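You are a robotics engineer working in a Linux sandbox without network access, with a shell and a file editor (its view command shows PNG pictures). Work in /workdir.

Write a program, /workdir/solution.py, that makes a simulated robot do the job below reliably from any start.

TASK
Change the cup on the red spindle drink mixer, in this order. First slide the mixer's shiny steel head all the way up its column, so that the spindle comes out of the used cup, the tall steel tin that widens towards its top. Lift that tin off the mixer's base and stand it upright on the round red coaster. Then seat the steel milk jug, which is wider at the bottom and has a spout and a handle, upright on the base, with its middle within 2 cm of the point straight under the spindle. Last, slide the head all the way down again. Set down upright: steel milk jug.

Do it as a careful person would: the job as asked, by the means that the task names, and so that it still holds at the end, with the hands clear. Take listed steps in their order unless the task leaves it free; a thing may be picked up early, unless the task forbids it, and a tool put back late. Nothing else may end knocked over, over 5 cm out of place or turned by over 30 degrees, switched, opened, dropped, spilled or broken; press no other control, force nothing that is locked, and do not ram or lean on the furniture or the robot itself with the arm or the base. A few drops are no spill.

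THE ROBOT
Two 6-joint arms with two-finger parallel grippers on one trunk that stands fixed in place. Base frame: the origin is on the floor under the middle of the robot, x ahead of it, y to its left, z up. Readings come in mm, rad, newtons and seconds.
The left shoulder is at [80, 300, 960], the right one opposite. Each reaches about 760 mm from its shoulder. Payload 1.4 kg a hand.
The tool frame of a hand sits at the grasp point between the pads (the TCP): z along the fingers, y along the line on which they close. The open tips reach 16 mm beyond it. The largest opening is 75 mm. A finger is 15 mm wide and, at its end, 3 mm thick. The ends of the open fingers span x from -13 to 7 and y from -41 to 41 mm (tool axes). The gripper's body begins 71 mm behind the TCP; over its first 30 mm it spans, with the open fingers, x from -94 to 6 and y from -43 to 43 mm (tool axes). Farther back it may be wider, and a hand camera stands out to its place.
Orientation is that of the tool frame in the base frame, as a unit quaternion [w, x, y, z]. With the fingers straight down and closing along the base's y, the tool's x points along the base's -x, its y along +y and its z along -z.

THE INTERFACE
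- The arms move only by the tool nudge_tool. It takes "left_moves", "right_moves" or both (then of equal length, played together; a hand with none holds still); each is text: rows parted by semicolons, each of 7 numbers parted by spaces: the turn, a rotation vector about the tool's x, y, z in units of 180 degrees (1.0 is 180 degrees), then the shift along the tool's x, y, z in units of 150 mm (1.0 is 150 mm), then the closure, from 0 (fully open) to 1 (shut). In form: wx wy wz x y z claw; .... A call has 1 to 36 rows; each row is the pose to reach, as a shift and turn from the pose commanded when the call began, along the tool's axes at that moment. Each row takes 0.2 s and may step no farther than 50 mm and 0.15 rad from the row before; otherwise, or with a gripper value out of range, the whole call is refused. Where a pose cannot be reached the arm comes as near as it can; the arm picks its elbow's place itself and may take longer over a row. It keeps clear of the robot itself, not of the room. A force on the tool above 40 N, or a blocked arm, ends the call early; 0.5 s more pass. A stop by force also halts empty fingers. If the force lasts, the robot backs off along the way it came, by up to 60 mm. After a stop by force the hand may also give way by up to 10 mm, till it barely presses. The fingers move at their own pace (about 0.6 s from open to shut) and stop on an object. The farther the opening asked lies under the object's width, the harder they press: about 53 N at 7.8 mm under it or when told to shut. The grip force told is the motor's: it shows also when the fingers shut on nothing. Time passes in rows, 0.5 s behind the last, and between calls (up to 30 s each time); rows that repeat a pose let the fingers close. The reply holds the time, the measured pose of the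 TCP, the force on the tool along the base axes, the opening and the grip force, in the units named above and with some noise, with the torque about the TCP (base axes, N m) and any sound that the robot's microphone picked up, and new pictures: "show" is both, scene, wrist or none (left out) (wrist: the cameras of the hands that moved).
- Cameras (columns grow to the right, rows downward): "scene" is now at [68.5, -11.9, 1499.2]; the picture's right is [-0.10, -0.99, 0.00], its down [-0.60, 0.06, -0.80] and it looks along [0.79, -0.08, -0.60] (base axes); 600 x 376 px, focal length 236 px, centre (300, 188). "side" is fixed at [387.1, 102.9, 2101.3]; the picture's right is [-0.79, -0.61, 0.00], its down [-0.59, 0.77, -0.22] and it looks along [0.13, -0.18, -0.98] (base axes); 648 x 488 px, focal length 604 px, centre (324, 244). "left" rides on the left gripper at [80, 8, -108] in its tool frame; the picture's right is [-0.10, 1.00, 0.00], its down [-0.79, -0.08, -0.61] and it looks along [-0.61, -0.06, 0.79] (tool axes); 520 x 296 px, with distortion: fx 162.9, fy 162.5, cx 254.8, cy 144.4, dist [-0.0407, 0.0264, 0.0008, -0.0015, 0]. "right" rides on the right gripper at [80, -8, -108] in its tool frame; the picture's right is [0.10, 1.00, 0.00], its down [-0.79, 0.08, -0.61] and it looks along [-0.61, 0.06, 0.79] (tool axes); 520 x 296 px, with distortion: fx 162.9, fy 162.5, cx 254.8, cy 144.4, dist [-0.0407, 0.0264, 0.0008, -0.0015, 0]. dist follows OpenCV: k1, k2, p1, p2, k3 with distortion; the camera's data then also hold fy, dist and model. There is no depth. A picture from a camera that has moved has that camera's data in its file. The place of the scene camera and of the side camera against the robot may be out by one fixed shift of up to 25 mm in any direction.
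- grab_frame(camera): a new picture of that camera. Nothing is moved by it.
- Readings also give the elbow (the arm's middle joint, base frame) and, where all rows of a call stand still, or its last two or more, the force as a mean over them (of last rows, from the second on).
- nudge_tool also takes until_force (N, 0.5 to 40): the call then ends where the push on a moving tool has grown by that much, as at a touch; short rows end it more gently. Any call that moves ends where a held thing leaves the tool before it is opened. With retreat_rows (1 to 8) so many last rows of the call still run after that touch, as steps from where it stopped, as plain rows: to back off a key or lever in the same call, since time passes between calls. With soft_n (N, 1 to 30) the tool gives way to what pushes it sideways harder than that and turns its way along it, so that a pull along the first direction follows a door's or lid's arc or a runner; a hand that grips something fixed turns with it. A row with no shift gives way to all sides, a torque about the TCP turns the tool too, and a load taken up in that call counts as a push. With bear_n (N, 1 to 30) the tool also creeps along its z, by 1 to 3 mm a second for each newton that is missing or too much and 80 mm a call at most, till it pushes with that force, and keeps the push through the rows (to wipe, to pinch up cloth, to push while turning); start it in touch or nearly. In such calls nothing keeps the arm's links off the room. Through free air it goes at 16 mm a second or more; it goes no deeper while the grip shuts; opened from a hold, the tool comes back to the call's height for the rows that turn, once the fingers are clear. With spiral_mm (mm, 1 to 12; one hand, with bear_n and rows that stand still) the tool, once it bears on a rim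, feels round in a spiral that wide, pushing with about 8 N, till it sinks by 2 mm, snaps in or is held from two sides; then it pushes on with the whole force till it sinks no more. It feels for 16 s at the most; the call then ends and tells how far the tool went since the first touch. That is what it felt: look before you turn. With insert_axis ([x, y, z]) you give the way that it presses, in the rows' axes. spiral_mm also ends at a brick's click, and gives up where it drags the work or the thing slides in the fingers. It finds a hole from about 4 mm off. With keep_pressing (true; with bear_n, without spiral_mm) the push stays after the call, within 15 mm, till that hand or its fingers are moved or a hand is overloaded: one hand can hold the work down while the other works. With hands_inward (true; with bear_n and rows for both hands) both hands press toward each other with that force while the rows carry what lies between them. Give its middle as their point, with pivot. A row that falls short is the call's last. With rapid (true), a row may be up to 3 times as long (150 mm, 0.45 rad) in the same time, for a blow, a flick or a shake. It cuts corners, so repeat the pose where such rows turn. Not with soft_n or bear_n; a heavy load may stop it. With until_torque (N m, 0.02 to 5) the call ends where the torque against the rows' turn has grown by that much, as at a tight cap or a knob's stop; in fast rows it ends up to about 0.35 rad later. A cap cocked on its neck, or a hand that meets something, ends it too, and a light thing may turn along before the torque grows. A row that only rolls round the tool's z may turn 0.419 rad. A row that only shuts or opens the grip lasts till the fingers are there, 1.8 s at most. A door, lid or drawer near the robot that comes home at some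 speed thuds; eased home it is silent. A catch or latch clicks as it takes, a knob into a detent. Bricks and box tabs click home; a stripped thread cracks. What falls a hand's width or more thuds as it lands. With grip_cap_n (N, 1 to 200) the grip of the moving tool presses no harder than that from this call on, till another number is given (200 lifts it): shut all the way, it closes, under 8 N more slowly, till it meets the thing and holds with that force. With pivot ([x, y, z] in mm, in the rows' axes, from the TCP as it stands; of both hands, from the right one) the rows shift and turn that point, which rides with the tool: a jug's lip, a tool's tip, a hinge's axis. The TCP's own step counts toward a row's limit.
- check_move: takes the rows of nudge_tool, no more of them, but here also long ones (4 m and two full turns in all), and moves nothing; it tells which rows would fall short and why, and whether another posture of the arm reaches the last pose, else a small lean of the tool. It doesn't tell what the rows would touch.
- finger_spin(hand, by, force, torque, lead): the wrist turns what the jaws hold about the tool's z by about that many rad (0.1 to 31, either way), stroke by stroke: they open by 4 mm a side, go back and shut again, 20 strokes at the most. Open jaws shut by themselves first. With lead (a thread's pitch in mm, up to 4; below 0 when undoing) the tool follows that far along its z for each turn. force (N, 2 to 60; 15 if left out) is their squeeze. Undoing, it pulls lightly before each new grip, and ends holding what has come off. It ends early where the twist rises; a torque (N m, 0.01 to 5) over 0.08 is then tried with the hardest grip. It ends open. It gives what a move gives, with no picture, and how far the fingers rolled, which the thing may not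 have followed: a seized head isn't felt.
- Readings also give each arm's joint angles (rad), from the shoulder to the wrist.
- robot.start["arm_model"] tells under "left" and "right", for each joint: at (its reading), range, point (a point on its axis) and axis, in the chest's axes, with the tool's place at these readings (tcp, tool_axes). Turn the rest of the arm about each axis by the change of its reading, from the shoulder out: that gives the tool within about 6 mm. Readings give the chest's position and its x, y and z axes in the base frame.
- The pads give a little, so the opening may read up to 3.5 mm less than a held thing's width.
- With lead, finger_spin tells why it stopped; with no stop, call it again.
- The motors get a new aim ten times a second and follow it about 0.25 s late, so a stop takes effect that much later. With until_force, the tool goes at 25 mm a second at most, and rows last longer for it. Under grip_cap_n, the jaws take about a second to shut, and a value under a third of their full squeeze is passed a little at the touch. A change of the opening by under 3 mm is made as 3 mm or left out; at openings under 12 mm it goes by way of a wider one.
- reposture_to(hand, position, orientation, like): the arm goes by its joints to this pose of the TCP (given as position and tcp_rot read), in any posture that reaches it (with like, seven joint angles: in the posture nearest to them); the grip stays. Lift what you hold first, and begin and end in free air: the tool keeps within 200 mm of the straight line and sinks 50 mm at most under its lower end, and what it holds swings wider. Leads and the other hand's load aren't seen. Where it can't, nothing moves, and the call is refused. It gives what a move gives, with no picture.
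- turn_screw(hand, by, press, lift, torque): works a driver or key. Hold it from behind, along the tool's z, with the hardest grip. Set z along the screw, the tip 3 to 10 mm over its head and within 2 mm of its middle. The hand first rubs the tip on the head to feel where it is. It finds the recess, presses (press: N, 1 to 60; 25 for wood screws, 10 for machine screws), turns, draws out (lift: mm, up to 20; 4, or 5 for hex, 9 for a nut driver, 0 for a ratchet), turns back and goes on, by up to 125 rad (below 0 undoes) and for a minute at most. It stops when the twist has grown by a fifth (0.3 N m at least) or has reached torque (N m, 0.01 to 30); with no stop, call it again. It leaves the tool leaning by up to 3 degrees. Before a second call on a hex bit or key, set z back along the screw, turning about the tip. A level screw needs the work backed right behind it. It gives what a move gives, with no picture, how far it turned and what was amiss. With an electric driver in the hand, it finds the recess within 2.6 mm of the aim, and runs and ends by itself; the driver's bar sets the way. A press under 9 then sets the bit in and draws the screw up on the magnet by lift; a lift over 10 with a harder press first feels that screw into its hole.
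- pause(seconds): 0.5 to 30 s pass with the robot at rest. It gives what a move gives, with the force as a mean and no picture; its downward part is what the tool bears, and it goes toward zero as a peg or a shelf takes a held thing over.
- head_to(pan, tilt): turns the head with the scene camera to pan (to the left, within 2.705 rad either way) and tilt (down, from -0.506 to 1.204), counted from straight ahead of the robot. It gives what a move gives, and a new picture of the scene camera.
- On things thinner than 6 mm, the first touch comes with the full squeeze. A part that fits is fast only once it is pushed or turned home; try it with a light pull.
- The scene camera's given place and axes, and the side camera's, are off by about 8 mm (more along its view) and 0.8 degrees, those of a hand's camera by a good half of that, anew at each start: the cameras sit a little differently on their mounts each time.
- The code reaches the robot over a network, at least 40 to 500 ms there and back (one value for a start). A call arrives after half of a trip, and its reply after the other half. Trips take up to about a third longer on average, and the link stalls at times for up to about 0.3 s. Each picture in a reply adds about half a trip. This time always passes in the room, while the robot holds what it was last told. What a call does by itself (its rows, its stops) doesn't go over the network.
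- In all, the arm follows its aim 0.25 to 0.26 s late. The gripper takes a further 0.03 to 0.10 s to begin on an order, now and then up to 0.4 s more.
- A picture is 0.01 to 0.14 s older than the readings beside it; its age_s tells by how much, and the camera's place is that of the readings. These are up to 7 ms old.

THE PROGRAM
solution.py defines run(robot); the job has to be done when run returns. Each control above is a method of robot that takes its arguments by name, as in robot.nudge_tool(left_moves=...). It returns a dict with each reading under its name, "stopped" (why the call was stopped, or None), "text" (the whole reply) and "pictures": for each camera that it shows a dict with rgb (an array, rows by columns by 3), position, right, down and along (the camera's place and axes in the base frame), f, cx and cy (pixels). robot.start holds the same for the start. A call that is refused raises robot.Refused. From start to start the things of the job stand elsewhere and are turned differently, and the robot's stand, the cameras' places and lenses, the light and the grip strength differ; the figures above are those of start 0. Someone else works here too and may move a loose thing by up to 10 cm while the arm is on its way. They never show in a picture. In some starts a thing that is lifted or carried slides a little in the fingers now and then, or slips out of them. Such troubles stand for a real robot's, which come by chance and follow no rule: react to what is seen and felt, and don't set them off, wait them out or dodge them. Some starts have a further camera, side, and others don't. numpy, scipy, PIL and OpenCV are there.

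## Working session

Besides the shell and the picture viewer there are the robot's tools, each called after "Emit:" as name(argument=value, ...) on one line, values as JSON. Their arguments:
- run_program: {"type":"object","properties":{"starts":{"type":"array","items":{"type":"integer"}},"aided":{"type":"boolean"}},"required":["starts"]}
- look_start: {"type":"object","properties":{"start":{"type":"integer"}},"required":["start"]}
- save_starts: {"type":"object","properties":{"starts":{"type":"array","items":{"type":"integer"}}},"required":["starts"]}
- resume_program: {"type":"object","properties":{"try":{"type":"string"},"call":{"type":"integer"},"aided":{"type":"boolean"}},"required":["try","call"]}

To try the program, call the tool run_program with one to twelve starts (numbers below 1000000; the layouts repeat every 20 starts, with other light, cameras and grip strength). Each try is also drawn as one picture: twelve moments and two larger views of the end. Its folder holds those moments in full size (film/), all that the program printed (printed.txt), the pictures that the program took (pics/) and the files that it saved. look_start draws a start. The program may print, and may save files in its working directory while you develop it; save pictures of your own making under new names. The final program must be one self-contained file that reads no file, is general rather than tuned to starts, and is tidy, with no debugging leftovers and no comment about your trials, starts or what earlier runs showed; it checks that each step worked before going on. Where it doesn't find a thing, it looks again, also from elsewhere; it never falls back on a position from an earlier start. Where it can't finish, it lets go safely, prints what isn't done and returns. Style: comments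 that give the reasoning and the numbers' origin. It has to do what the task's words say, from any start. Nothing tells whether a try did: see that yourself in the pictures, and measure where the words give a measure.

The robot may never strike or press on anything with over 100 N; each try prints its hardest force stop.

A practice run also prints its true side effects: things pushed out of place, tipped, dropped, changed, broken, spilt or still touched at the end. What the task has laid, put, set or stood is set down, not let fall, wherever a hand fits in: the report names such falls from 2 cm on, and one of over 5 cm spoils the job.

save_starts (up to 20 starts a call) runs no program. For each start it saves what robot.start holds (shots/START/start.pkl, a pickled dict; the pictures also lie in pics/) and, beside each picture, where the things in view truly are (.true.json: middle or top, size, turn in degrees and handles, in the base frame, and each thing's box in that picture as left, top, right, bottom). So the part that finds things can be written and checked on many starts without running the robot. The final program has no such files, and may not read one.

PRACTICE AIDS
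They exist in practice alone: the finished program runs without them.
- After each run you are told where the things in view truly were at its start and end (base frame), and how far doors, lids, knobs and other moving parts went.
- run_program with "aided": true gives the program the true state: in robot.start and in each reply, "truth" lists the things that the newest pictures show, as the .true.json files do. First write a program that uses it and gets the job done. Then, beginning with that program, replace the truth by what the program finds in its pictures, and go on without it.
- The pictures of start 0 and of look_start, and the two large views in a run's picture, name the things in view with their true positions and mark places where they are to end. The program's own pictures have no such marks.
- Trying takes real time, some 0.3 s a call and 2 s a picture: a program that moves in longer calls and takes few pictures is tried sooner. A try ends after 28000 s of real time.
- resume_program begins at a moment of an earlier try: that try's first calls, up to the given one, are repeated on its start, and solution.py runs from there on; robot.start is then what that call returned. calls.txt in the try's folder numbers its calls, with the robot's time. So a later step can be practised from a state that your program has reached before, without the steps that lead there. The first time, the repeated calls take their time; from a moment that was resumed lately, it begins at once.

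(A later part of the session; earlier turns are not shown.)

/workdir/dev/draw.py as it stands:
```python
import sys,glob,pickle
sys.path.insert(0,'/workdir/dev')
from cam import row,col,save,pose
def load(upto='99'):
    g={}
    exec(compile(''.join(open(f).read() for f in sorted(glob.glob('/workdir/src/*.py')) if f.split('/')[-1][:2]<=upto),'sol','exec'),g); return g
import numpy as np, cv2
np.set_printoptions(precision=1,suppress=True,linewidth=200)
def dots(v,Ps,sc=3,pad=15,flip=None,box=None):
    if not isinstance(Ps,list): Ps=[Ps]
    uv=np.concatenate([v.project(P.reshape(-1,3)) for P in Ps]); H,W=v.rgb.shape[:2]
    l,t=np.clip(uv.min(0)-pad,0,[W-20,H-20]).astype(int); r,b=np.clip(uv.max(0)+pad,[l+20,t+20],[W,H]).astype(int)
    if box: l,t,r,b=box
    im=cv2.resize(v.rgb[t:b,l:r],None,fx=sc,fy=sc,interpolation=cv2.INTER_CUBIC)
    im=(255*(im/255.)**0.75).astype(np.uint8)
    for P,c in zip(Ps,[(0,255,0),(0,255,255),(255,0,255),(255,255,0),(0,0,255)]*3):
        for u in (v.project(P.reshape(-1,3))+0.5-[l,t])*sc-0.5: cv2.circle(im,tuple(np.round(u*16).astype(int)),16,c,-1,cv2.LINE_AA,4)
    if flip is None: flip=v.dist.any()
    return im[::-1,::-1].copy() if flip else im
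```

```bash
cd /workdir; cat src/60_plan* src/70_lookout*
```

```text
class Grasp:
    """A pinch on a vessel's rim: both vessels are too wide for the jaws.

    The fingers point along the wall, on its left (side 1) or right (-1),
    one inside and one outside. Offset and axes give the tool against the
    vessel's foot while the hand points straight ahead.
    """

    OPENING = 28.0
    # The hand at that opening, as faces (normal in tool axes with y unsigned, distance): the tips,
    # under side and top, the fingers' slanting backs and sides, and the body's sides.
    FACES = np.array([(0, 0, 1, 16), (1, 0, 0, 7), (-1, 0, 0, 94),
                      (-0.73, 0, 0.68, 20), (0, 0.96, 0.29, 21), (0, 1, 0, 43)])

    def __init__(self, arm, vessel, side, pitch):
        self.arm, self.vessel, self.side, self.pitch = arm, vessel, side, pitch
        # A flat finger can lie along some 35 mm of the round wall; the steeper, the deeper it gets.
        slope = np.tan(np.radians(pitch))
        depth = self.depth = min(35 * slope, 22)
        slant = np.arctan2(vessel.rim - vessel.foot, vessel.height)
        self.axes = turn([-side * slant, 0, 0]) @ attitude(0, pitch)
        # The pads press on a triangle of wall. Its middle, a third of the way back from the tip,
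        # has to lie where the wall runs along the fingers, or they squeeze the vessel away.
        tip = np.array([depth / slope / 3, side * (vessel.radius(vessel.height - depth / 2) - 4),
                        vessel.height - depth])
        self.offset = tip - self.axes @ np.array([5.0, 0.0, 16.0])
        self.handle = None

    def pose(self, foot, yaw, back=0.0, up=0.0):
        turned = spin(yaw)
        return foot + turned @ (self.offset + np.array([-back, 0, up])), turned @ self.axes

    def foot(self):
        """Where the vessel's foot is by the hand's pose, and the hand's yaw."""
        place, axes = self.arm.pose()
        turned = axes @ self.axes.T
        return place - turned @ self.offset, bearing(turned[:, 0])

    def handle_cost(self, handle):
        """For the jug's handle at an angle from the hand's yaw: the fingers must miss it and the spout."""
        apart = np.abs(wrap(handle - 90 * self.side))
        cost = np.where((apart >= 50) & (apart <= 120), 2 * np.abs(apart - 85), np.inf)
        return cost if self.vessel is JUG else np.zeros_like(cost)

    def usual_hang(self, handle):
        """How the vessel gives in the pinch: a shift (mm), a lean aside and ahead, and its yaw (degrees).

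        The jug's wall narrows upwards, so the pads squeeze its foot forward and its handle round to them.
        """
        return np.array([2, 0, -2, 0, -4, handle + 5 * self.side] if self.vessel is JUG else [0] * 6, float)

    def hanging(self, hangs):
        """For each hang: the foot's shift and the vessel's axes."""
        pinch = np.array([0, self.side * self.vessel.rim, self.vessel.height - 8])
        lean = turn(np.radians(hangs[:, 3:] * (1, 1, 0)))
        return pinch + hangs[:, :3] - lean @ pinch, lean @ spin(hangs[:, 5])

    def holding(self, hang):
        """This grasp as it is with the vessel hanging so; its height then goes by the foot's low edge."""
        (shift,), (axes,) = self.hanging(hang[None])
        held = copy.copy(self)
        held.offset = self.offset - shift + self.vessel.foot * flat(axes[:, 2]) * UP
        held.handle = hang[5] if self.vessel is JUG else None
        return held

    def parts(self, back=0.0, up=0.0):
        """The hand's low parts as balls against the vessel's foot: its camera, stalk and fingers."""
        balls = [((80, -8 * self.arm.side, -108), 26), ((40, 0, -120), 26), ((-15, 0, -55), 30), ((-5, 0, 0), 15)]
        return [(self.offset + np.array([-back, 0, up]) + self.axes @ c - r * UP, r) for c, r in balls]

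    def spindle_cost(self, bench, feet, yaws):
        """Grows as the open hand nears the raised spindle. The faces overstate the fingers by up to 8 mm."""
        place, axes = self.pose(feet, yaws)
        points, radii = bench.overhead()
        near = flat(place - points[0]) < 200
        local = (points - place[near, None]) @ axes[near]
        local[..., 1] = np.abs(local[..., 1])
        gap = np.full(len(feet), np.inf)
        gap[near] = ((local @ self.FACES[:, :3].T - self.FACES[:, 3]).max(-1) - radii).min(-1)
        return np.where(gap > -8, np.maximum(2 - gap, 0), np.inf)


class Ways:
    """Where a grasp can take its vessel: a lattice of places on the counter and yaws of the hand.

    The vessel is carried low, so that it stays upright if it slips: each
    state has the least lift that clears what stands there, and lift costs.
    """

    STEP = 15
    YAWS = np.arange(-60, 61, 10)
    MARGIN = 18  # the arm's lag, and the doubt in where things stand
    HOVER = 20

    def __init__(self, grasp, bench, spare):
        vessel, relief, seat = grasp.vessel, bench.relief(without=grasp.vessel), bench.place[MIXER]
        xs, ys = (np.arange(low + (at - low) % self.STEP, high, self.STEP)
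                  for low, high, at in ((380, 790, seat[0]), (-450, 460, seat[1])))
        self.shape = len(xs), len(ys), len(self.YAWS)
        states = grid(xs, ys, self.YAWS)
        self.feet, self.yaws = states * (1, 1, 0) + COUNTER * UP, states[:, 2]
        turned = spin(self.yaws)

        def needed(parts):
            tops = [relief.highest(self.feet + turned @ low, r + self.MARGIN) for low, r in parts]
            return np.max([np.where(top > 0, top - low[2], -np.inf) for top, (low, _) in zip(tops, parts)], 0)

        body = [(z * UP, max(vessel.radius(z), vessel.radius(z + 45))) for z in (0, 45, 90)]
        if grasp.handle is not None:
            body.append((63 * heading(grasp.handle) + 30 * UP, 12))
        hand, body = needed(grasp.parts()), needed(body)
        self.lift = np.maximum(np.maximum(hand, body), 0) + self.HOVER
        lifted = self.feet + self.lift[:, None] * UP
        # 10 mm more leave room for the command, which leads by the load.
        self.open = grasp.arm.reaches(*grasp.pose(lifted + 10 * UP, self.yaws), spare)
        under = flat(self.feet - seat) < vessel.reach + 2 * self.MARGIN
        self.open &= ~under | (self.lift <= BASE_HEIGHT + self.HOVER)
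        cost = self.lift / self.HOVER + grasp.spindle_cost(bench, lifted, self.yaws)
        cost += relief.highest(self.feet, vessel.reach + 2 * self.MARGIN) > self.lift
        cost += 20 * ~relief.on_counter(self.feet, 20)
        self.open &= np.isfinite(cost)

        self.awkward = 0.1 * (self.yaws - bearing(self.feet - grasp.arm.shoulder)) ** 2
        self.hand_fits = self.open & (np.maximum(hand, needed(grasp.parts(60, 30))) < -5)
        self.may_stand = self.hand_fits & (body < 0) & relief.on_counter(self.feet, vessel.foot + 15)

        index = np.arange(len(states)).reshape(self.shape)
        padded = np.pad(np.where(self.open.reshape(self.shape), index, -1), 1, constant_values=-1)
        starts, ends, costs = [], [], []
        for step in grid(*[(-1, 0, 1)] * 3).astype(int):
            end = padded[tuple(slice(1 + s, 1 + s + n) for s, n in zip(step, self.shape))].ravel()
            start = np.flatnonzero(self.open & (end >= 0) & step.any())
            starts.append(start)
            ends.append(end[start])
            costs.append(np.linalg.norm(step * (self.STEP, self.STEP, 10)) * (cost[start] + cost[end[start]]) / 2)
        self.graph = coo_matrix((np.concatenate(costs), (np.concatenate(starts), np.concatenate(ends))),
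                                shape=(len(states),) * 2).tocsr()

    def ends(self, place):
        """The states at a place in which the hand can come and go."""
        states = np.argmin(flat(self.feet - place)) + np.arange(len(self.YAWS))
        return states[self.hand_fits[states]]

    def nearest(self, place, yaw):
        """The open state next to a pose, or None if that is over two steps away."""
        off = np.where(self.open, np.hypot(flat(self.feet - place), self.yaws - yaw), np.inf)
        return np.argmin(off) if off.min() < 2 * self.STEP else None

    def costs(self, starts):
        return dijkstra(self.graph, indices=starts, min_only=True)

    def path(self, start, end):
        """From one (foot, yaw) to over another. Each state is as high as its neighbours need."""
        first, last = self.nearest(*start), self.nearest(*end)
        if first is None or last is None:
            raise Trouble("an end of the way is out of reach")
        states, before = [last], dijkstra(self.graph, indices=first, return_predecessors=True)[1]
        while states[0] != first:
            if before[states[0]] < 0:
                raise Trouble("the way is barred")
            states.insert(0, before[states[0]])
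        lifts = [self.lift[states[max(k - 1, 0):k + 2]].max() for k in range(len(states))]
        way = [start] + [(self.feet[s], self.yaws[s]) for s in states[1:-1]] + [end]
        return [(foot * (1, 1, 0) + (COUNTER + lift) * UP, yaw)
                for (foot, yaw), lift in zip(way, lifts * 2)]


def grasps_of(arm, vessel):
    """The grasps to try, each with what it costs (in mm of way): shallow ones hold less well."""
    return [(Grasp(arm, vessel, side, pitch), cost + 60 * (side != arm.side))
            for pitch, cost in ((35, 0), (25, 60), (20, 900), (17, 3000)) for side in (1, -1)]


def plan_transfer(arms, bench, vessel):
    """The best next carry as (grasp, yaw, stop, yaw at the end); stop is None if it ends at the goal.

    Where no arm can do it in one, the vessel is stood at a stop and taken anew.
    """
    goal, spare = GOALS[vessel], 12
    choices = [(grasp, extra, Ways(grasp, bench, spare)) for arm in arms for grasp, extra in grasps_of(arm, vessel)]
    # What the rest costs from each place, for each direction of the handle.
    handles, onward = np.arange(0, 360, 10), np.inf
    for grasp, extra, ways in choices:
        loaded = grasp.holding(grasp.usual_hang(0))
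        loaded.handle = None
        loaded = Ways(loaded, bench, spare)
        ends = loaded.ends(bench.place[goal])
        if len(ends):
            cost = np.where(ways.may_stand, loaded.costs(ends) + extra + ways.awkward, np.inf)
            cost = cost.reshape(-1, len(Ways.YAWS), 1) + grasp.handle_cost(handles - Ways.YAWS[:, None])
            onward = np.minimum(onward, cost.min(1))
    options = []
    for grasp, extra, ways in choices:
        for start in ways.ends(bench.place[vessel]):
            yaw = ways.yaws[start]
            handle = wrap(bench.yaw[vessel] - yaw)
            first = extra + ways.awkward[start] + grasp.handle_cost(handle)
            first += 100 * grasp.spindle_cost(bench, bench.place[vessel][None], np.array([yaw]))[0]
            if not np.isfinite(first):
                continue
            hang = grasp.usual_hang(handle)
            own = Ways(grasp.holding(hang), bench, spare) if vessel is JUG else ways
            cost = first + own.costs([start]) + own.awkward
            options += [(cost[end], grasp, yaw, None, own.yaws[end]) for end in own.ends(bench.place[goal])]
            if np.ndim(onward):
                turned = np.round((hang[5] + own.yaws) / 10).astype(int) % len(handles)
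                rest = onward[np.arange(len(cost)) // len(Ways.YAWS), turned]
                cost = np.where(own.may_stand, cost + rest + 1500, np.inf)
                end = np.argmin(cost)
                options.append((cost[end], grasp, yaw, own.feet[end], own.yaws[end]))
    best = min(options, key=lambda option: option[0], default=(np.inf,))
    if not np.isfinite(best[0]):
        raise Trouble(f"no arm has a clear way for the {vessel.name}")
    return best[1:]


class Lookout:
    """Keeps the bench up to date with the head's camera, and sets the hands right by it."""

    GAZES = (0.0, 0.68), (-0.4, 0.75), (0.4, 0.75)  # pan and tilt; the first shows the raised head too
    MOVED = 15  # the head's camera places things within 8 mm

    def __init__(self, link, arms, bench):
        self.link, self.arms, self.bench = link, arms, bench
        self.errors = {}

    def scene(self, gaze):
        """The head's picture, levelled by the room's edges and shifted to agree on the mixer; None without it."""
        bench = self.bench
        view = View(self.link.call("head_to", pan=gaze[0], tilt=gaze[1])["pictures"]["scene"])
        if gaze in self.errors:
            level, shift = self.errors[gaze]
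            view.axes = view.axes @ level
        else:
            found = view.room_turn(np.radians(grid(*[span(2, 2)] * 3)))
            level = np.eye(3) if found is None else turn(found)
            view.axes = view.axes @ level
            if MIXER in bench.place:
                shift, score = bench.displacement(view, [MIXER], (8, 6, 6))
            else:
                seat, yaw, score = bench.find_mixer(view)
            if score < 0.2:
                return None
            if MIXER not in bench.place:
                shift = (seat[2] - COUNTER - BASE_HEIGHT) * UP
                bench.place[MIXER] = seat - shift
                bench.yaw[MIXER] = bench.yaw[HEAD] = yaw
            self.errors[gaze] = level, shift
        view.eye = view.eye - shift
        return view

    def views(self):
        """Pictures from more and more places: the head's gazes, then each hand's."""
        for gaze in self.GAZES:
            view = self.scene(gaze)
            if view is not None:
                yield view
        if MIXER in self.bench.place:
            for arm in self.arms:
                for y in (250, 0):
                    yield arm.face(np.array([self.bench.place[MIXER][0] - 80, y * arm.side, COUNTER]), 0)
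                arm.park()

    def spot(self, view, thing, radius=None):
        """Whether the view shows the thing: still in its place, or clearly in another, which is then noted."""
        bench = self.bench
        known, stayed = bench.place.get(thing), 0.0
        if known is not None:
            place, _, score = bench.find(view, thing, known, 12)
            stayed = score if score and flat(place - known) <= self.MOVED else 0.0
        place, yaw, score = bench.find(view, thing, known, radius) if radius else bench.find(view, thing)
        if score > max(Bench.CLEAR, stayed + 0.05) and (known is None or flat(place - known) > self.MOVED):
            bench.place[thing], bench.yaw[thing] = place, yaw
            return True
        # The tin hides most of the coaster that it stands on.
        covered = thing is COASTER and known is not None and flat(bench.place.get(TIN, 0) - known) < Coaster.RADIUS
        return stayed > Bench.FAINT or covered

    def survey(self):
        """Find all the things of the job. The arms are parked."""
        bench, missing = self.bench, [HEAD, TIN, JUG, COASTER]
        for view in self.views():
            if bench.edge is None:
                bench.edge = bench.find_edge(view)
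            if HEAD in missing:
                lift, score = bench.find_lift(view)
                if score > 0.08:
                    bench.set_lift(lift)
                    missing.remove(HEAD)
            missing = [thing for thing in missing if thing is HEAD or not self.spot(view, thing)]
            if not missing:
                return
        if MIXER not in bench.place:
            missing = [MIXER]
        raise Trouble("no picture shows the " + " or the ".join(thing.name for thing in missing))

    def watch(self, arm, held):
        """With a vessel in hand: whether another loose thing has been moved."""
        view = self.scene(self.GAZES[0])
        if view is None:
            return False
        view = view.without(*arm.hulls(), self.bench.hull(held))
        things = [thing for thing in (TIN, JUG, COASTER) if thing is not held]
        before = [self.bench.place[thing] for thing in things]
        for thing in things:
            self.spot(view, thing, 110)
        return any(flat(self.bench.place[thing] - place) > 0 for thing, place in zip(things, before))

    def align(self, arm, view, things, doubt):
        """Set an arm right by things that its picture shows. Doubt is as in Bench.displacement."""
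        bench, thing = self.bench, things[0]
        shift, score = bench.displacement(view, things, doubt)
        gone = score < Bench.FAINT
        if thing not in (MIXER, HEAD):
            place, _, elsewhere = bench.find(view, thing, bench.place[thing], 110)
            gone = gone or (elsewhere > score + 0.05 and flat(place - shift - bench.place[thing]) > self.MOVED)
            if gone:
                del bench.place[thing]
        if gone:
            raise Trouble(f"the {arm.name} hand's camera doesn't show the {thing.name} where it stood")
        arm.correct(view, shift)

    def sight(self, arm, thing, yaw):
        """Face a thing and set the arm right by it; for one on the mixer's base, by the mixer."""
        bench = self.bench
        view = arm.face(bench.place[thing], yaw)
        # Unsighted, the arm and the head's camera disagree by up to 40 mm; from posture to posture, by 10.
        doubt = (10, 8, 7) if arm.sighted else (16, 16, 14)
        if bench.over_base(bench.place[thing]):
            self.align(arm, view, [MIXER], doubt)
            for vessel in (TIN, JUG):
                if bench.over_base(bench.place[vessel]):
                    self.refine(view, vessel)
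            return
        if thing is JUG:
            # The head's camera is too far off to tell the handle from the spout.
            bench.yaw[JUG] = bench.find(view, JUG, bench.place[JUG], 30)[1]
        self.align(arm, view, [thing], doubt)

    def refine(self, view, vessel):
        """Take a vessel's place from a hand's picture."""
        bench = self.bench
        place, yaw, score = bench.find(view, vessel, bench.place.pop(vessel), 45)
        if score < 0.18:
            raise Trouble(f"the hand's camera doesn't show the {vessel.name} where it should stand")
        bench.place[vessel], bench.yaw[vessel] = place, yaw
```

```bash
cd /workdir; cat src/75_steps* src/79_job*; cat dev/log.py
```

```text
class Slide:
    """Slides the mixer's head to an end of its column, by the bar of its handle."""

    NEAR = 8  # the arm's readings tell the way along the column to within that

    def __init__(self, lookout, up):
        self.lookout, self.bench, self.up = lookout, lookout.bench, up
        self.arm = min(lookout.arms, key=lambda arm: flat(self.bench.place[MIXER] - arm.shoulder))
        self.ahead = heading(self.bench.yaw[MIXER])

    def bar(self):
        return self.bench.place[HEAD] + spin(self.bench.yaw[HEAD]) @ Head.BAR

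    def run(self):
        arm, bench = self.arm, self.bench
        self.lookout.sight(arm, MIXER, bench.yaw[MIXER])
        if not self.up and not bench.at_goal(JUG):
            raise Trouble("from close by, the jug isn't under the spindle")
        # The fingers close above and below the bar. Pointing them up a little lengthens the reach.
        top = self.bar() + (Head.TRAVEL - bench.head_lift() + 10) * UP
        for pitch in (-5, -15, -25):
            axes = attitude(bench.yaw[MIXER], pitch, -90 * arm.side)
            if arm.reaches(top, axes, 20):
                break
        arm.spread(45)
        try:
            arm.travel((self.bar() - 110 * self.ahead, axes), within=6)
            view = arm.look()
            self.lookout.align(arm, view, [HEAD, MIXER], (7, 7, 7))
            arm.move((self.bar() - 45 * self.ahead, axes), within=4)
            arm.move((self.bar() - 4 * self.ahead, axes), within=3, speed=50)
            if not 6 < arm.grip(0) < 15:  # the bar is 12 mm thick
                raise Trouble("the fingers didn't shut on the bar of the mixer's head")
            arm.relax()
            self.push()
        finally:
            arm.relax()
            arm.grip(45)
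            place, axes = arm.pose()
            arm.move((place - np.clip(110 + (place - self.bar()) @ self.ahead, 0, 130) * self.ahead, axes), speed=80)

    def push(self):
        """Strokes along the column, until one at the end of the travel gains nothing."""
        arm, bench = self.arm, self.bench
        way = 1 if self.up else -1
        # The head moves at about 17 N upwards and 4 N downwards: friction, and its own weight.
        force = 18 if self.up else -6
        (origin, axes), joints, lift = arm.read(), arm.joints(), bench.head_lift()

        def pushing(z, share):
            return arm.chain.leading(origin * (1, 1, 0) + z * UP, axes, share * force * UP, joints)

        for _ in range(14):
            z = arm.read()[0][2]
            left = Head.TRAVEL - bench.head_lift() if self.up else bench.head_lift()
            # The last strokes are short, to ease it home; downwards it runs on by up to 15 mm.
            stroke = np.clip(left - 10, 15, 45) if self.up else -np.clip(left - 35, 6, 40)
            # A lead that bent the soft wrist would tip the mixer, so each command is that for a plain force.
            rows = [pushing(z, share) for share in np.sin(np.linspace(0, np.pi / 2, 15)[1:])]
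            rows += [pushing(z + part * stroke, 1) for part in np.minimum(np.arange(1, 16) / 12, 1)]
            rows += [pushing(z + stroke, share) for share in np.linspace(1, 0, 8)[1:]]
            try:
                arm.play(rows)
            except Trouble:
                # Against the end stop, push and friction together can pass the arm's force limit.
                if left > self.NEAR:
                    raise
                return
            now = arm.read()[0][2]
            bench.place[HEAD] = bench.place[MIXER] + (lift + now - origin[2]) * UP
            if way * (now - z) < 1.5:
                if left <= self.NEAR:
                    return
                force += 2 * way
                if abs(force) > (26 if self.up else 14):
                    break
        raise Trouble(f"the mixer's head stopped {bench.head_lift():.0f} mm up its column")


class Carry:
    """Takes a vessel by its rim and stands it at its goal, or at a stop on the way."""

    def __init__(self, lookout, vessel):
        self.lookout, self.bench, self.vessel, self.goal = lookout, lookout.bench, vessel, GOALS[vessel]
        self.hang = None
        self.plan()

    def plan(self):
        self.grasp, self.yaw, self.stop, self.end_yaw = plan_transfer(self.lookout.arms, self.bench, self.vessel)
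        self.arm, self.held = self.grasp.arm, self.grasp

    def run(self):
        arm, bench, lookout, vessel = self.arm, self.bench, self.lookout, self.vessel
        lookout.sight(arm, vessel, self.yaw)
        if bench.at_goal(vessel):
            return
        self.plan()  # anew, with what the closer look has shown
        if self.arm is not arm:
            return
        end_shift = None
        if self.stop is None and flat(bench.place[self.goal] - bench.place[vessel]) > 80:
            # The vessel will block the hand's view, so the goal is sighted beforehand.
            shift = arm.shift
            lookout.sight(arm, self.goal, self.end_yaw)
            end_shift, arm.shift = arm.shift, shift
        lookout.sight(arm, vessel, self.yaw)
        self.hover()
        origin, shift = bench.place[vessel], arm.shift
        try:
            self.pinch()
            self.bring(self.target, self.end_yaw, shift if end_shift is None else end_shift)
        except Trouble:
            if self.holds() and self.hang is not None:
                self.bring(lambda yaw: origin, self.yaw, shift)
            raise
        finally:
            self.let_go()
        view = arm.face(bench.place[vessel if self.stop is not None else self.goal], self.end_yaw)
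        if bench.over_base(bench.place[vessel]):
            lookout.align(arm, view, [MIXER], (3, 3, 3))
        lookout.refine(view, vessel)

    def target(self, yaw):
        """Where the foot is to stand. The jug's two middles go to either side of the spindle."""
        if self.stop is not None:
            return self.stop
        if self.vessel is JUG:
            return self.bench.place[self.goal] - Jug.MIDDLE / 2 * heading(yaw + self.hang[5])
        return self.bench.place[self.goal]

    def hover(self):
        """A last look, from just before and above the rim: the steeper, the surer its range."""
        arm, foot = self.arm, self.bench.place[self.vessel]
        if self.bench.over_base(foot):
            pose = self.grasp.pose(foot, self.yaw, back=50, up=35)
        else:
            place = self.grasp.pose(foot, self.yaw, back=35, up=65)[0]
            poses = [(place, attitude(self.yaw, pitch)) for pitch in (45, 35, 25, self.grasp.pitch)]
            pose = next((pose for pose in poses if arm.reaches(*pose)), poses[-1])
        arm.move(pose, within=6)
        self.lookout.align(arm, arm.look(), [self.vessel], (4, 5, 4))

    def holds(self):
        # The wall reads 2 to 14 mm in the pinch, as flat pads lie on its curve; empty fingers read under 1.
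        return self.arm.claw == 1 and 1 < self.arm.reading("opening") < 18

    def pinch(self):
        arm, grasp, foot = self.arm, self.grasp, self.bench.place[self.vessel]
        arm.spread(Grasp.OPENING)
        arm.move(grasp.pose(foot, self.yaw, back=22, up=grasp.depth + 10), within=2.5, speed=60)
        arm.move(grasp.pose(foot, self.yaw), within=2.5, speed=40)
        arm.grip(0)
        if not self.holds():
            raise Trouble(f"the fingers didn't shut on the {self.vessel.name}'s wall")
        self.hang = grasp.usual_hang(wrap(self.bench.yaw[self.vessel] - self.yaw))
        self.held, arm.load = grasp.holding(self.hang), self.vessel.weight
        arm.move(grasp.pose(foot + (Ways.HOVER + 5) * UP, self.yaw), within=6, speed=40)
        self.check_hold()
        self.measure()

    def check_hold(self):
        """Note where the vessel is, and make sure that it is still in the hand."""
        foot, yaw = self.held.foot()
        self.bench.place[self.vessel], self.bench.yaw[self.vessel] = foot, yaw + self.hang[5]
        if not self.holds():
            raise Trouble(f"the {self.vessel.name} has slipped out of the fingers")

    def measure(self):
        """How the vessel hangs in the pinch, from the hand's picture."""
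        arm, grasp, vessel = self.arm, self.grasp, self.vessel
        view = arm.look(holding=(vessel.hull() - self.held.offset) @ grasp.axes)
        foot, _ = grasp.foot()
        turned = arm.pose()[1] @ grasp.axes.T
        jug = vessel is JUG
        doubt = np.array([4, 2.5, 4, 2, 3 if jug else 5, 12])

        def score(x, blur):
            shift, axes = grasp.hanging(self.hang + x)
            return vessel.fit(view, foot + shift @ turned.T, turned @ axes, blur) - 0.01 * ((x / doubt) ** 2).sum(1)

        guesses = grid(span(12, 4), span(4, 2), span(9, 3), span(2, 2), span(9, 3), span(16 * jug, 8))
        self.hang = self.hang + search(score, guesses, (2, 1, 2, 1, 2, 4 * jug), starts=4)[0]
        self.held = grasp.holding(self.hang)

    def bring(self, target, yaw, end_shift):
        """Carry the vessel to just over target(yaw), in legs, looking about after each."""
        arm, way = self.arm, None
        while way is None or way:
            if way is None:
                ways = Ways(self.held, self.bench, spare=0)
                yaw = min(ways.yaws[ways.ends(target(yaw))], key=lambda other: abs(other - yaw), default=yaw)
                way = ways.path(self.held.foot(), (target(yaw), yaw))
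            leg, way = way[:7], way[7:]
            # The arm's error goes over from that seen at the start to that seen at the end.
            arm.shift = arm.shift + (end_shift - arm.shift) * len(leg) / (len(leg) + len(way))
            arm.move(*[self.held.pose(*state) for state in leg], within=7, speed=80)
            self.check_hold()
            if self.lookout.watch(arm, self.vessel):
                way = None
        self.measure()
        arm.move(self.held.pose(target(yaw) + 12 * UP, yaw), within=2.5, speed=50)
        self.check_hold()

    def lower(self):
        """Down in short steps until the hand sinks no more. Friction also holds it at times, so the
        farther from where the foot should touch, the more steps have to gain nothing."""
        arm, still = self.arm, 0
        for _ in range(40):
            z = arm.read()[0][2]
            arm.glide([(arm.command[0] - 5 * UP, arm.command[1])], 30)
            self.check_hold()
            foot = self.bench.place[self.vessel]
            height = foot[2] - self.bench.grounded(self.vessel, foot)[2]
            still = still + 1 if z - arm.read()[0][2] < 1.5 else 0
            if still >= (1 if height < 4 else 2 if height < 9 else 4):
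                return

    def let_go(self):
        """Set down what is held, open, and draw the fingers out up and back."""
        arm, bench, vessel = self.arm, self.bench, self.vessel
        try:
            if self.holds() and self.hang is not None:
                self.lower()
        finally:
            if self.hang is not None:
                bench.place[vessel] = bench.grounded(vessel, bench.place[vessel])
            arm.relax()
            arm.grip(Grasp.OPENING)
            (place, axes), back = arm.pose(), -heading(self.grasp.foot()[1])
            clear = place + 22 * back + (self.grasp.depth + 12) * UP
            arm.move((clear, axes), (clear + 40 * back + 15 * UP, axes), speed=50)


class Job:
    """Looks, does the first thing that is still to be done, and looks again."""

    ROUNDS = 20  # a job with no trouble takes five

    def __init__(self, robot):
        link = Link(robot)
        self.arms, self.bench = (Arm(link, "left"), Arm(link, "right")), Bench()
        self.lookout = Lookout(link, self.arms, self.bench)
        self.pushed = None  # the end to which the head was last felt to go: True for the top

    def undone(self):
        """What is left to do, in order, each with its step."""
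        bench, steps = self.bench, []
        jug_done = bench.at_goal(JUG)
        if not jug_done and not (self.pushed is True and bench.head_lift() == Head.TRAVEL):
            steps.append(("slide the head up", lambda: self.slide(True)))
        if not bench.at_goal(TIN):
            steps.append(("stand the tin on the coaster", lambda: self.carry(TIN)))
        if not jug_done:
            steps.append(("seat the jug under the spindle", lambda: self.carry(JUG)))
        if not (jug_done and self.pushed is False and bench.head_lift() == 0):
            steps.append(("slide the head down", lambda: self.slide(False)))
        return steps

    def slide(self, up):
        Slide(self.lookout, up).run()
        self.pushed = up

    def carry(self, vessel):
        for arm in self.arms:
            if not arm.sighted:
                # How far an arm truly reaches decides where the other has to leave the vessel.
                near = min((MIXER, COASTER), key=lambda thing: flat(self.bench.place[thing] - arm.shoulder))
                self.lookout.sight(arm, near, 0)
                self.clear()
        Carry(self.lookout, vessel).run()

    def clear(self):
        """Park the arms: first straight back till the hand is before the mixer, then aside."""
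        for arm in self.arms:
            place, axes = arm.pose()
            if place[2] < COUNTER + 30:
                # The hands start low before the counter's edge.
                arm.travel((place + (-40, 0, 150), attitude(0, 75)))
                arm.park()
            elif flat(place - arm.parking) > 50:
                front = self.bench.place[MIXER][0] - 170 if MIXER in self.bench.place else place[0]
                arm.travel((np.array([min(place[0], front), place[1], max(place[2], Arm.CRUISE)]), axes))
                arm.park()

    def run(self):
        """Gives what is left undone. A step that fails is tried anew from a fresh look."""
        left, blind = ["all of it"], 0
        for _ in range(self.ROUNDS):
            try:
                blind += 1
                self.clear()
                self.lookout.survey()
                blind = 0
                steps = self.undone()
                left = [name for name, _ in steps]
                if not steps:
                    break
                steps[0][1]()
            except Trouble as trouble:
                print(f"Trouble: {trouble}.")
                if blind == 2:
                    break
        try:
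            self.clear()
        except Trouble as trouble:
            print(f"Trouble: {trouble}.")
        return left


def run(robot):
    left = Job(robot).run()
    print("Not done: " + "; ".join(left) + "." if left else "Done.")


import pickle, functools, traceback, time as _time
np.set_printoptions(precision=1,suppress=True,linewidth=200)
LOG=[]; TRUTH={}; EV=[]; _F=open('dbg.txt','w'); _J=[]
NAMES={TIN:'mixing tin',JUG:'steel milk jug',COASTER:'cork coaster',MIXER:'drink mixer base'}
def say(*a):
    t=LOG[-1].get('time_s',0) if LOG else 0
    print('%5.1f %3d'%(t,len(LOG)),*a,file=_F,flush=True)
def true(t):
    if t is HEAD: return true(MIXER)+TRUTH.get('mixer head',{}).get('now',np.nan)*UP
    x=TRUTH.get(NAMES[t])
    if x is None: return np.full(3,np.nan)
    if t is MIXER: return np.array(x['top'],float)
    p=np.r_[x['centre'][:2],x['foot_top_z'][1 if t is COASTER else 0]]
    return p-16*heading(x['yaw']) if t is JUG else p
def tv(v):
    x=TRUTH.get(NAMES[v]); return f"T{true(v)} tilt {x['tilt']} yaw {x['yaw']}" if x else ''
_call=Link.call
def _note(r):
    for t in r.get('truth') or []:
        if t['name'] in TRUTH and t['name'] in ('mixing tin','steel milk jug','cork coaster','drink mixer'):
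            d=np.subtract(t['centre'],TRUTH[t['name']]['centre'])
            if np.linalg.norm(d)>6 and not any(r.get(h+'_opening',99)<32 and np.linalg.norm(np.subtract(r[h+'_position'],t['centre']))<110 for h in ('left','right')):
                say('!! MOVED',t['name'],d,'yaw',t.get('yaw'),'tilt',t.get('tilt'),'L',np.subtract(r.get('left_position',[0]*3),t['centre'])+d,'R',np.subtract(r.get('right_position',[0]*3),t['centre'])+d)
        TRUTH[t['name']]=t
def call(self,control,**a):
    r=_call(self,control,**a); LOG.append(dict(r,control=control)); _note(r)
    heard=[l for l in r['text'].split('\n') if 'heard' in l]
    if r['stopped'] or heard or control=='reposture_to': say('!! call',control,r['stopped'],heard)
    return r
def pic(self,c):
    r=self.robot.grab_frame(camera=c); LOG.append({**self.readings,**r,'control':'grab'}); _note(r); return r['pictures'][c]
Link.call=call; Link.picture=pic
def after(cls,name,fn):
    old=getattr(cls,name)
    def new(self,*a,**k):
        try: r=old(self,*a,**k)
        except Trouble as e:
            if not hasattr(e,'told'): say('!! TROUBLE in',name,e); e.told=1
            raise
        fn(self,r,*a,**k); return r
    setattr(cls,name,new)
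def keep(kind,view,**k):
    EV.append(dict(k,kind=kind,i=len(LOG),T=dict(TRUTH),v={**view.__dict__,'_fields':{}},place={t.name:p for t,p in _J[0].bench.place.items()},yaw={t.name:p for t,p in _J[0].bench.yaw.items()}))
after(Job,'__init__',lambda s,r,robot:(_J.append(s),_note(robot.start)))
def _survey(s,r):
    b=s.bench; m=b.place[MIXER]-true(MIXER)
    say('SURVEY frame',m,'yaw %.1f'%b.yaw[MIXER],'lift',b.head_lift(),*[f"{t.name} {b.place[t][:2]} e{(b.place[t]-true(t)-m)[:2]}" for t in (TIN,JUG,COASTER)],'jugyaw %.0f'%b.yaw[JUG])
after(Lookout,'survey',_survey)
def _disp(s,r,view,things,doubt):
    say('  disp',[t.name for t in things],r[0],'%.2f'%r[1]); keep('disp',view,things=[t.name for t in things],doubt=doubt,r=r)
after(Bench,'displacement',_disp)
def _find(s,r,view,thing,around=None,radius=0):
    if r[0] is not None and radius not in (12,4):
        known=s.place.get(thing)
        if radius in (30,45) or (known is not None and flat(r[0]-known)>15 and r[2]>0.2) or known is None:
            say('  find',thing.name,radius,r[0],'yaw %.0f'%r[1],'%.2f'%r[2],'err',r[0]-true(thing)-s.place[MIXER]+true(MIXER),tv(thing))
    if radius==45: keep('refine',view,thing=thing.name,r=r)
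after(Bench,'find',_find)
after(Lookout,'align',lambda s,r,arm,view,things,doubt:say('  align',arm.name,'shift',arm.shift,'bend',np.degrees(arm.bend),'true shift',arm.shift+s.bench.place[things[0]]-true(things[0])))
after(Lookout,'watch',lambda s,r,*a:r and say('!! WATCH saw a move',*[f"{t.name} {s.bench.place[t][:2]} {tv(t)}" for t in (TIN,JUG,COASTER)]))
after(Lookout,'refine',lambda *a:0); after(Lookout,'sight',lambda *a:0)
after(Carry,'plan',lambda s,r,*a:say('PLAN',s.vessel.name,s.arm.name,s.grasp.side,s.grasp.pitch,s.yaw,s.stop,s.end_yaw))
def _st(msg):
    def f(s,r,*a,**k):
        arm=s.arm; foot,yaw=s.held.foot(); m=s.bench.place[MIXER]-true(MIXER)
        say('  '+msg,'foot',foot-m,'op',arm.reading('opening'),'trim',arm.trim[:3],tv(s.vessel))
    return f
for n in ('check_hold','hover','let_go'): after(Carry,n,_st(n))
after(Carry,'measure',lambda s,r:say('  HANG',s.hang,'bend',np.degrees(s.arm.bend),'handle %.0f'%(s.held.foot()[1]+s.hang[5]),tv(s.vessel)))
after(Carry,'bring',lambda s,r,target,yaw,sh:say('  AIM',target(yaw)-s.bench.place[MIXER]+true(MIXER),'true goal',true(s.goal)))
after(Carry,'pinch',lambda *a:0)
after(Arm,'grip',lambda s,r,o:say('  grip',o,r,s.reading('gripper_force'),tv(TIN),tv(JUG)))
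_look=Arm.look
def look(self,holding=None):
    v=_look(self,holding); keep('look',v,arm=self.name,pose=self.pose(),shift=self.shift,bend=self.bend,held=holding is not None); return v
Arm.look=look
_play=Arm.play
def play(self,commands):
    try: _play(self,commands)
    finally: LOG[-1]['command']=self.command
    if len(commands)==36 and self.claw==1 and self.load==0:
        h=TRUTH.get('mixer head',{}); say('  stroke z %.1f'%self.read()[0][2],h.get('now'),'mixer',true(MIXER),TRUTH.get('drink mixer',{}).get('tilt'),TRUTH.get('drink mixer',{}).get('yaw'))
Arm.play=play
after(Slide,'run',lambda s,r:say('SLID',s.up,s.bench.head_lift(),TRUTH.get('mixer head',{}).get('now')))
_run=run
def run(robot):
    t=_time.process_time()
    try: _run(robot)
    except Exception: say(traceback.format_exc()); raise
    finally:
        if TRUTH:
            j=np.array(TRUTH[NAMES[JUG]]['centre'])-true(MIXER)
            say('END tin',(true(TIN)-true(COASTER))[:2],'jug axis',(true(JUG)-true(MIXER))[:2],'box',j[:2],'worst %.1f'%max(flat(j),flat(true(JUG)-true(MIXER))),'head',TRUTH['mixer head']['now'],'cpu %.0f'%(_time.process_time()-t))
        pickle.dump([{k:v for k,v in r.items() if k!='pictures' or 'scene' in (v or {})} for r in LOG],open('log.pkl','wb')); pickle.dump(EV,open('ev.pkl','wb'))
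```

```bash
cd /workdir; ls; ls runs 2>/dev/null | tail -30; cat dev/s.sh; cat dev/t2.py; for d in $(ls -d */016* */*016* 2>/dev/null | sort -u); do echo $d; done
```

```text
__pycache__
dev
pics
runs
shots
solution.py
src
start0
013_start36
014_start36
014_start40
014_start42
015_start40
015_start42
015_start43
015_start46
015_start49
015_start57
016_start60
016_start61
016_start62
016_start63
016_start64
016_start65
016_start66
016_start67
016_start68
016_start69
016_start70
016_start71
017_start40
017_start49
017_start57
017_start60
017_start66
017_start68
017_start69
017_start71
#!/bin/bash
# s.sh run pattern [n]
grep -E "$2" /workdir/runs/$1/dbg.txt | sed -E 's/ +/ /g; s/\[ /[/g; s/\. /  /g; s/ +/ /g; s/the commanded pose.*//; s/\.\]/]/g' | cut -c1-${4:-170} | head -${3:-60}
from draw import *
import json,time
g=load('60'); globals().update({k:v for k,v in g.items() if not k.startswith('__')})
for n in map(int,sys.argv[1:]) if sys.argv[1:] else range(20):
    S=pickle.load(open(f'shots/{n}/start.pkl','rb'))
    T={}
    for f in glob.glob(f'shots/{n}/pics/*.true.json'):
        J=json.load(open(f)); J=J if isinstance(J,list) else J.get('things',J)
        for t in J: T[t['name']]=t
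    class R: start=S
    link=Link(R); arms=Arm(link,'left'),Arm(link,'right')
    b=Bench(); ft=lambda n:np.r_[T[n]['centre'][:2],T[n]['foot_top_z'][0]]
    b.place={MIXER:ft('mixing tin'),TIN:ft('mixing tin'),JUG:ft('steel milk jug')-[16,0,0],COASTER:ft('cork coaster')+[0,0,5]}; b.edge=b.place[MIXER][0]-200
    out=f"{n} M{b.place[MIXER][:2]} J{b.place[JUG][:2]} C{b.place[COASTER][:2]}"
    for v,goal in ((TIN,COASTER),(JUG,MIXER)):
        for k in range(3):
            t=time.time()
            try: gr,yaw,pl,y2=plan_transfer(arms,b,v)
            except Trouble as e: out+=f' | {e}'; b.place[v]=b.place[goal]; break
            hang=gr.usual_hang(b.yaw[v]-yaw); w=Ways(gr.holding(hang),b,6)
            end=pl if pl is not None else b.place[goal]
            P=np.array([p for p,_ in w.path((b.place[v],yaw),(end,y2))])
            out+=f" | {v.name} {gr.arm.name[0]}{gr.side:+d} p{gr.pitch} {yaw:.0f}>{y2:.0f} {'' if pl is None else pl[:2]} n{len(P)} h{P[:,2].max()-900:.0f} {time.time()-t:.0f}s"
            b.place[v]=end; b.yaw[v]=hang[5]+y2
            if pl is None: break
    print(out,flush=True)
runs/016_start60
runs/016_start61
runs/016_start62
runs/016_start63
runs/016_start64
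runs/016_start65
runs/016_start66
runs/016_start67
runs/016_start68
runs/016_start69
runs/016_start70
runs/016_start71
```

```bash
cd /workdir; for s in 60 62 63 71; do echo == $s; dev/s.sh 016_start$s 'stroke|SLID|!! call' 40 110; done; echo == 017; dev/s.sh 017_start71 'stroke|SLID|!! call' 12 140
```

```text
== 60
 40.9 16 stroke z 1294.6 45.9 mixer [670 -140 920] 0 -90.0
 49.1 17 stroke z 1339.9 91.6 mixer [670 -140 920] 0 -90.0
 57.2 18 stroke z 1358.3 110.4 mixer [670 -140 920] 0 -90.0
 65.5 19 stroke z 1368.3 120.0 mixer [670 -140 920] 0 -90.0
 73.6 20 stroke z 1368.6 120.0 mixer [670 -140 920] 0 -90.0
 79.3 23 SLID True 120 119.9
385.5 159 stroke z 1312.2 63.1 mixer [670 -140 920] 0 -90.0
393.6 160 stroke z 1265.0 15.6 mixer [670 -140 920] 0 -90.0
401.8 161 stroke z 1249.3 -0.0 mixer [670 -140 920] 0 -90.0
410.0 162 stroke z 1248.7 -0.0 mixer [670 -140 920] 0 -90.0
415.8 165 SLID False 1 -0.0
== 62
 34.7 16 stroke z 1287.7 46.4 mixer [620 -190 920] 0 -90.0
 42.5 17 stroke z 1331.5 90.2 mixer [620 -190 920] 0 -90.0
 50.4 18 stroke z 1350.0 108.7 mixer [620 -190 920] 0 -90.0
 58.3 19 stroke z 1361.2 120.0 mixer [620 -190 920] 0 -90.0
 66.2 20 stroke z 1361.9 120.0 mixer [620 -190 920] 0 -90.0
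 71.0 23 SLID True 120 119.9
279.9 134 stroke z 1305.8 63.5 mixer [620 -190 920] 0 -90.0
287.8 135 stroke z 1258.8 16.0 mixer [620 -190 920] 0 -90.0
295.6 136 stroke z 1242.6 -0.0 mixer [620 -190 920] 0 -90.0
303.5 137 stroke z 1241.6 -0.0 mixer [620 -190 920] 0 -90.0
308.3 140 SLID False 1 -0.0
== 63
 40.9 16 stroke z 1260.5 53.1 mixer [670 -240 920] 0 -90.0
 48.9 17 stroke z 1310.0 102.5 mixer [670 -240 920] 0 -90.0
 57.4 18 stroke z 1327.2 120.0 mixer [670 -240 920] 0 -90.0
 65.4 19 stroke z 1328.6 120.0 mixer [670 -240 920] 0 -90.0
 71.0 22 SLID True 120 119.9
413.5 189 stroke z 1270.9 62.7 mixer [670 -240 920] 0 -90.0
421.5 190 stroke z 1223.7 15.1 mixer [670 -240 920] 0 -90.0
429.7 191 stroke z 1208.6 -0.0 mixer [670 -240 920] 0 -90.0
437.8 192 stroke z 1207.9 -0.0 mixer [670 -240 920] 0 -90.0
443.5 195 SLID False 2 -0.0
== 71
 36.2 15 stroke z 1232.7 48.2 mixer [720 -240 920] 0 -90.0
 44.3 16 stroke z 1281.0 95.9 mixer [720 -240 920] 0 -90.0
 52.3 17 stroke z 1297.3 112.4 mixer [720 -240 920] 0 -90.0
 60.3 18 stroke z 1306.2 120.0 mixer [720 -240 920] 0 -90.0
 68.3 19 stroke z 1307.5 120.0 mixer [720 -240 921] 0 -90.0
 73.6 22 SLID True 123 118.9
126.7 47 !! call nudge_tool stopped in row 7 (right hand): the held thing left the tool; 
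== 017
 38.4 15 stroke z 1238.5 53.7 mixer [720 -240 920] 0 -90.0
 46.3 16 stroke z 1283.0 96.9 mixer [720 -240 920] 0 -90.0
 54.3 17 stroke z 1297.3 111.3 mixer [720 -240 920] 0 -90.0
 62.4 18 stroke z 1306.7 120.0 mixer [720 -240 920] 0 -90.0
 68.2 19 !! call nudge_tool stopped in row 26 (right hand): the force on the tool passed its limit at 40 N (the readings are from after the 
 73.5 22 SLID True 121 111.3
196.6 98 !! call nudge_tool None ['heard: thud']
222.8 111 !! call nudge_tool stopped in row 6 (right hand): the held thing left the tool; 
225.8 113 !! call nudge_tool stopped in row 4 (right hand): the force on the tool passed its limit at 40 N (the readings are from after the 
259.9 131 !! call nudge_tool stopped in row 6 (right hand): the held thing left the tool; 
```

```bash
cd /workdir; for s in 60 61 62 63 64 65 66 67 69 70; do echo == $s; grep -B2 -A1 'thud' runs/016_start$s/dbg.txt | cut -c1-110; done
```

```text
== 60
== 61
== 62
== 63
== 64
327.1 165   stroke z 1295.3 59.9 mixer [ 670. -190.  920.] 0 -90.0
334.9 166   stroke z 1246.5 10.8 mixer [ 670. -190.  920.] 0 -90.0
342.8 167 !! call nudge_tool None ['heard: thud']
342.8 167   stroke z 1235.3 -0.0 mixer [ 670. -190.  920.] 0 -90.0
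== 65
316.0 156   stroke z 1294.2 64.0 mixer [ 670. -190.  920.] 0 -90.0
323.9 157   stroke z 1246.0 15.4 mixer [ 670. -190.  920.] 0 -90.0
331.7 158 !! call nudge_tool None ['heard: thud']
331.7 158   stroke z 1230.4 -0.0 mixer [ 670. -190.  920.] 0 -90.0
== 66
455.2 222   stroke z 1294.4 64.3 mixer [ 670. -190.  920.] 0 -90.0
463.1 223   stroke z 1247.7 17.4 mixer [ 670. -190.  920.] 0 -90.0
471.1 224 !! call nudge_tool None ['heard: thud']
471.1 224   stroke z 1230.2 -0.0 mixer [ 670. -190.  920.] 0 -90.0
== 67
424.5 185   stroke z 1312.5 67.9 mixer [ 670. -190.  920.] 0 -90.0
432.7 186   stroke z 1266.0 21.1 mixer [ 670. -190.  920.] 0 -90.0
441.0 187 !! call nudge_tool None ['heard: thud']
441.0 187   stroke z 1244.9 -0.0 mixer [ 670. -190.  920.] 0 -90.0
== 69
485.1 232   stroke z 1307.4 64.2 mixer [ 670. -240.  920.] 0 -90.0
493.1 233   stroke z 1262.0 18.4 mixer [ 670. -240.  920.] 0 -90.0
501.1 234 !! call nudge_tool None ['heard: thud']
501.1 234   stroke z 1243.5 -0.0 mixer [ 670. -240.  920.] 0 -90.0
== 70
```

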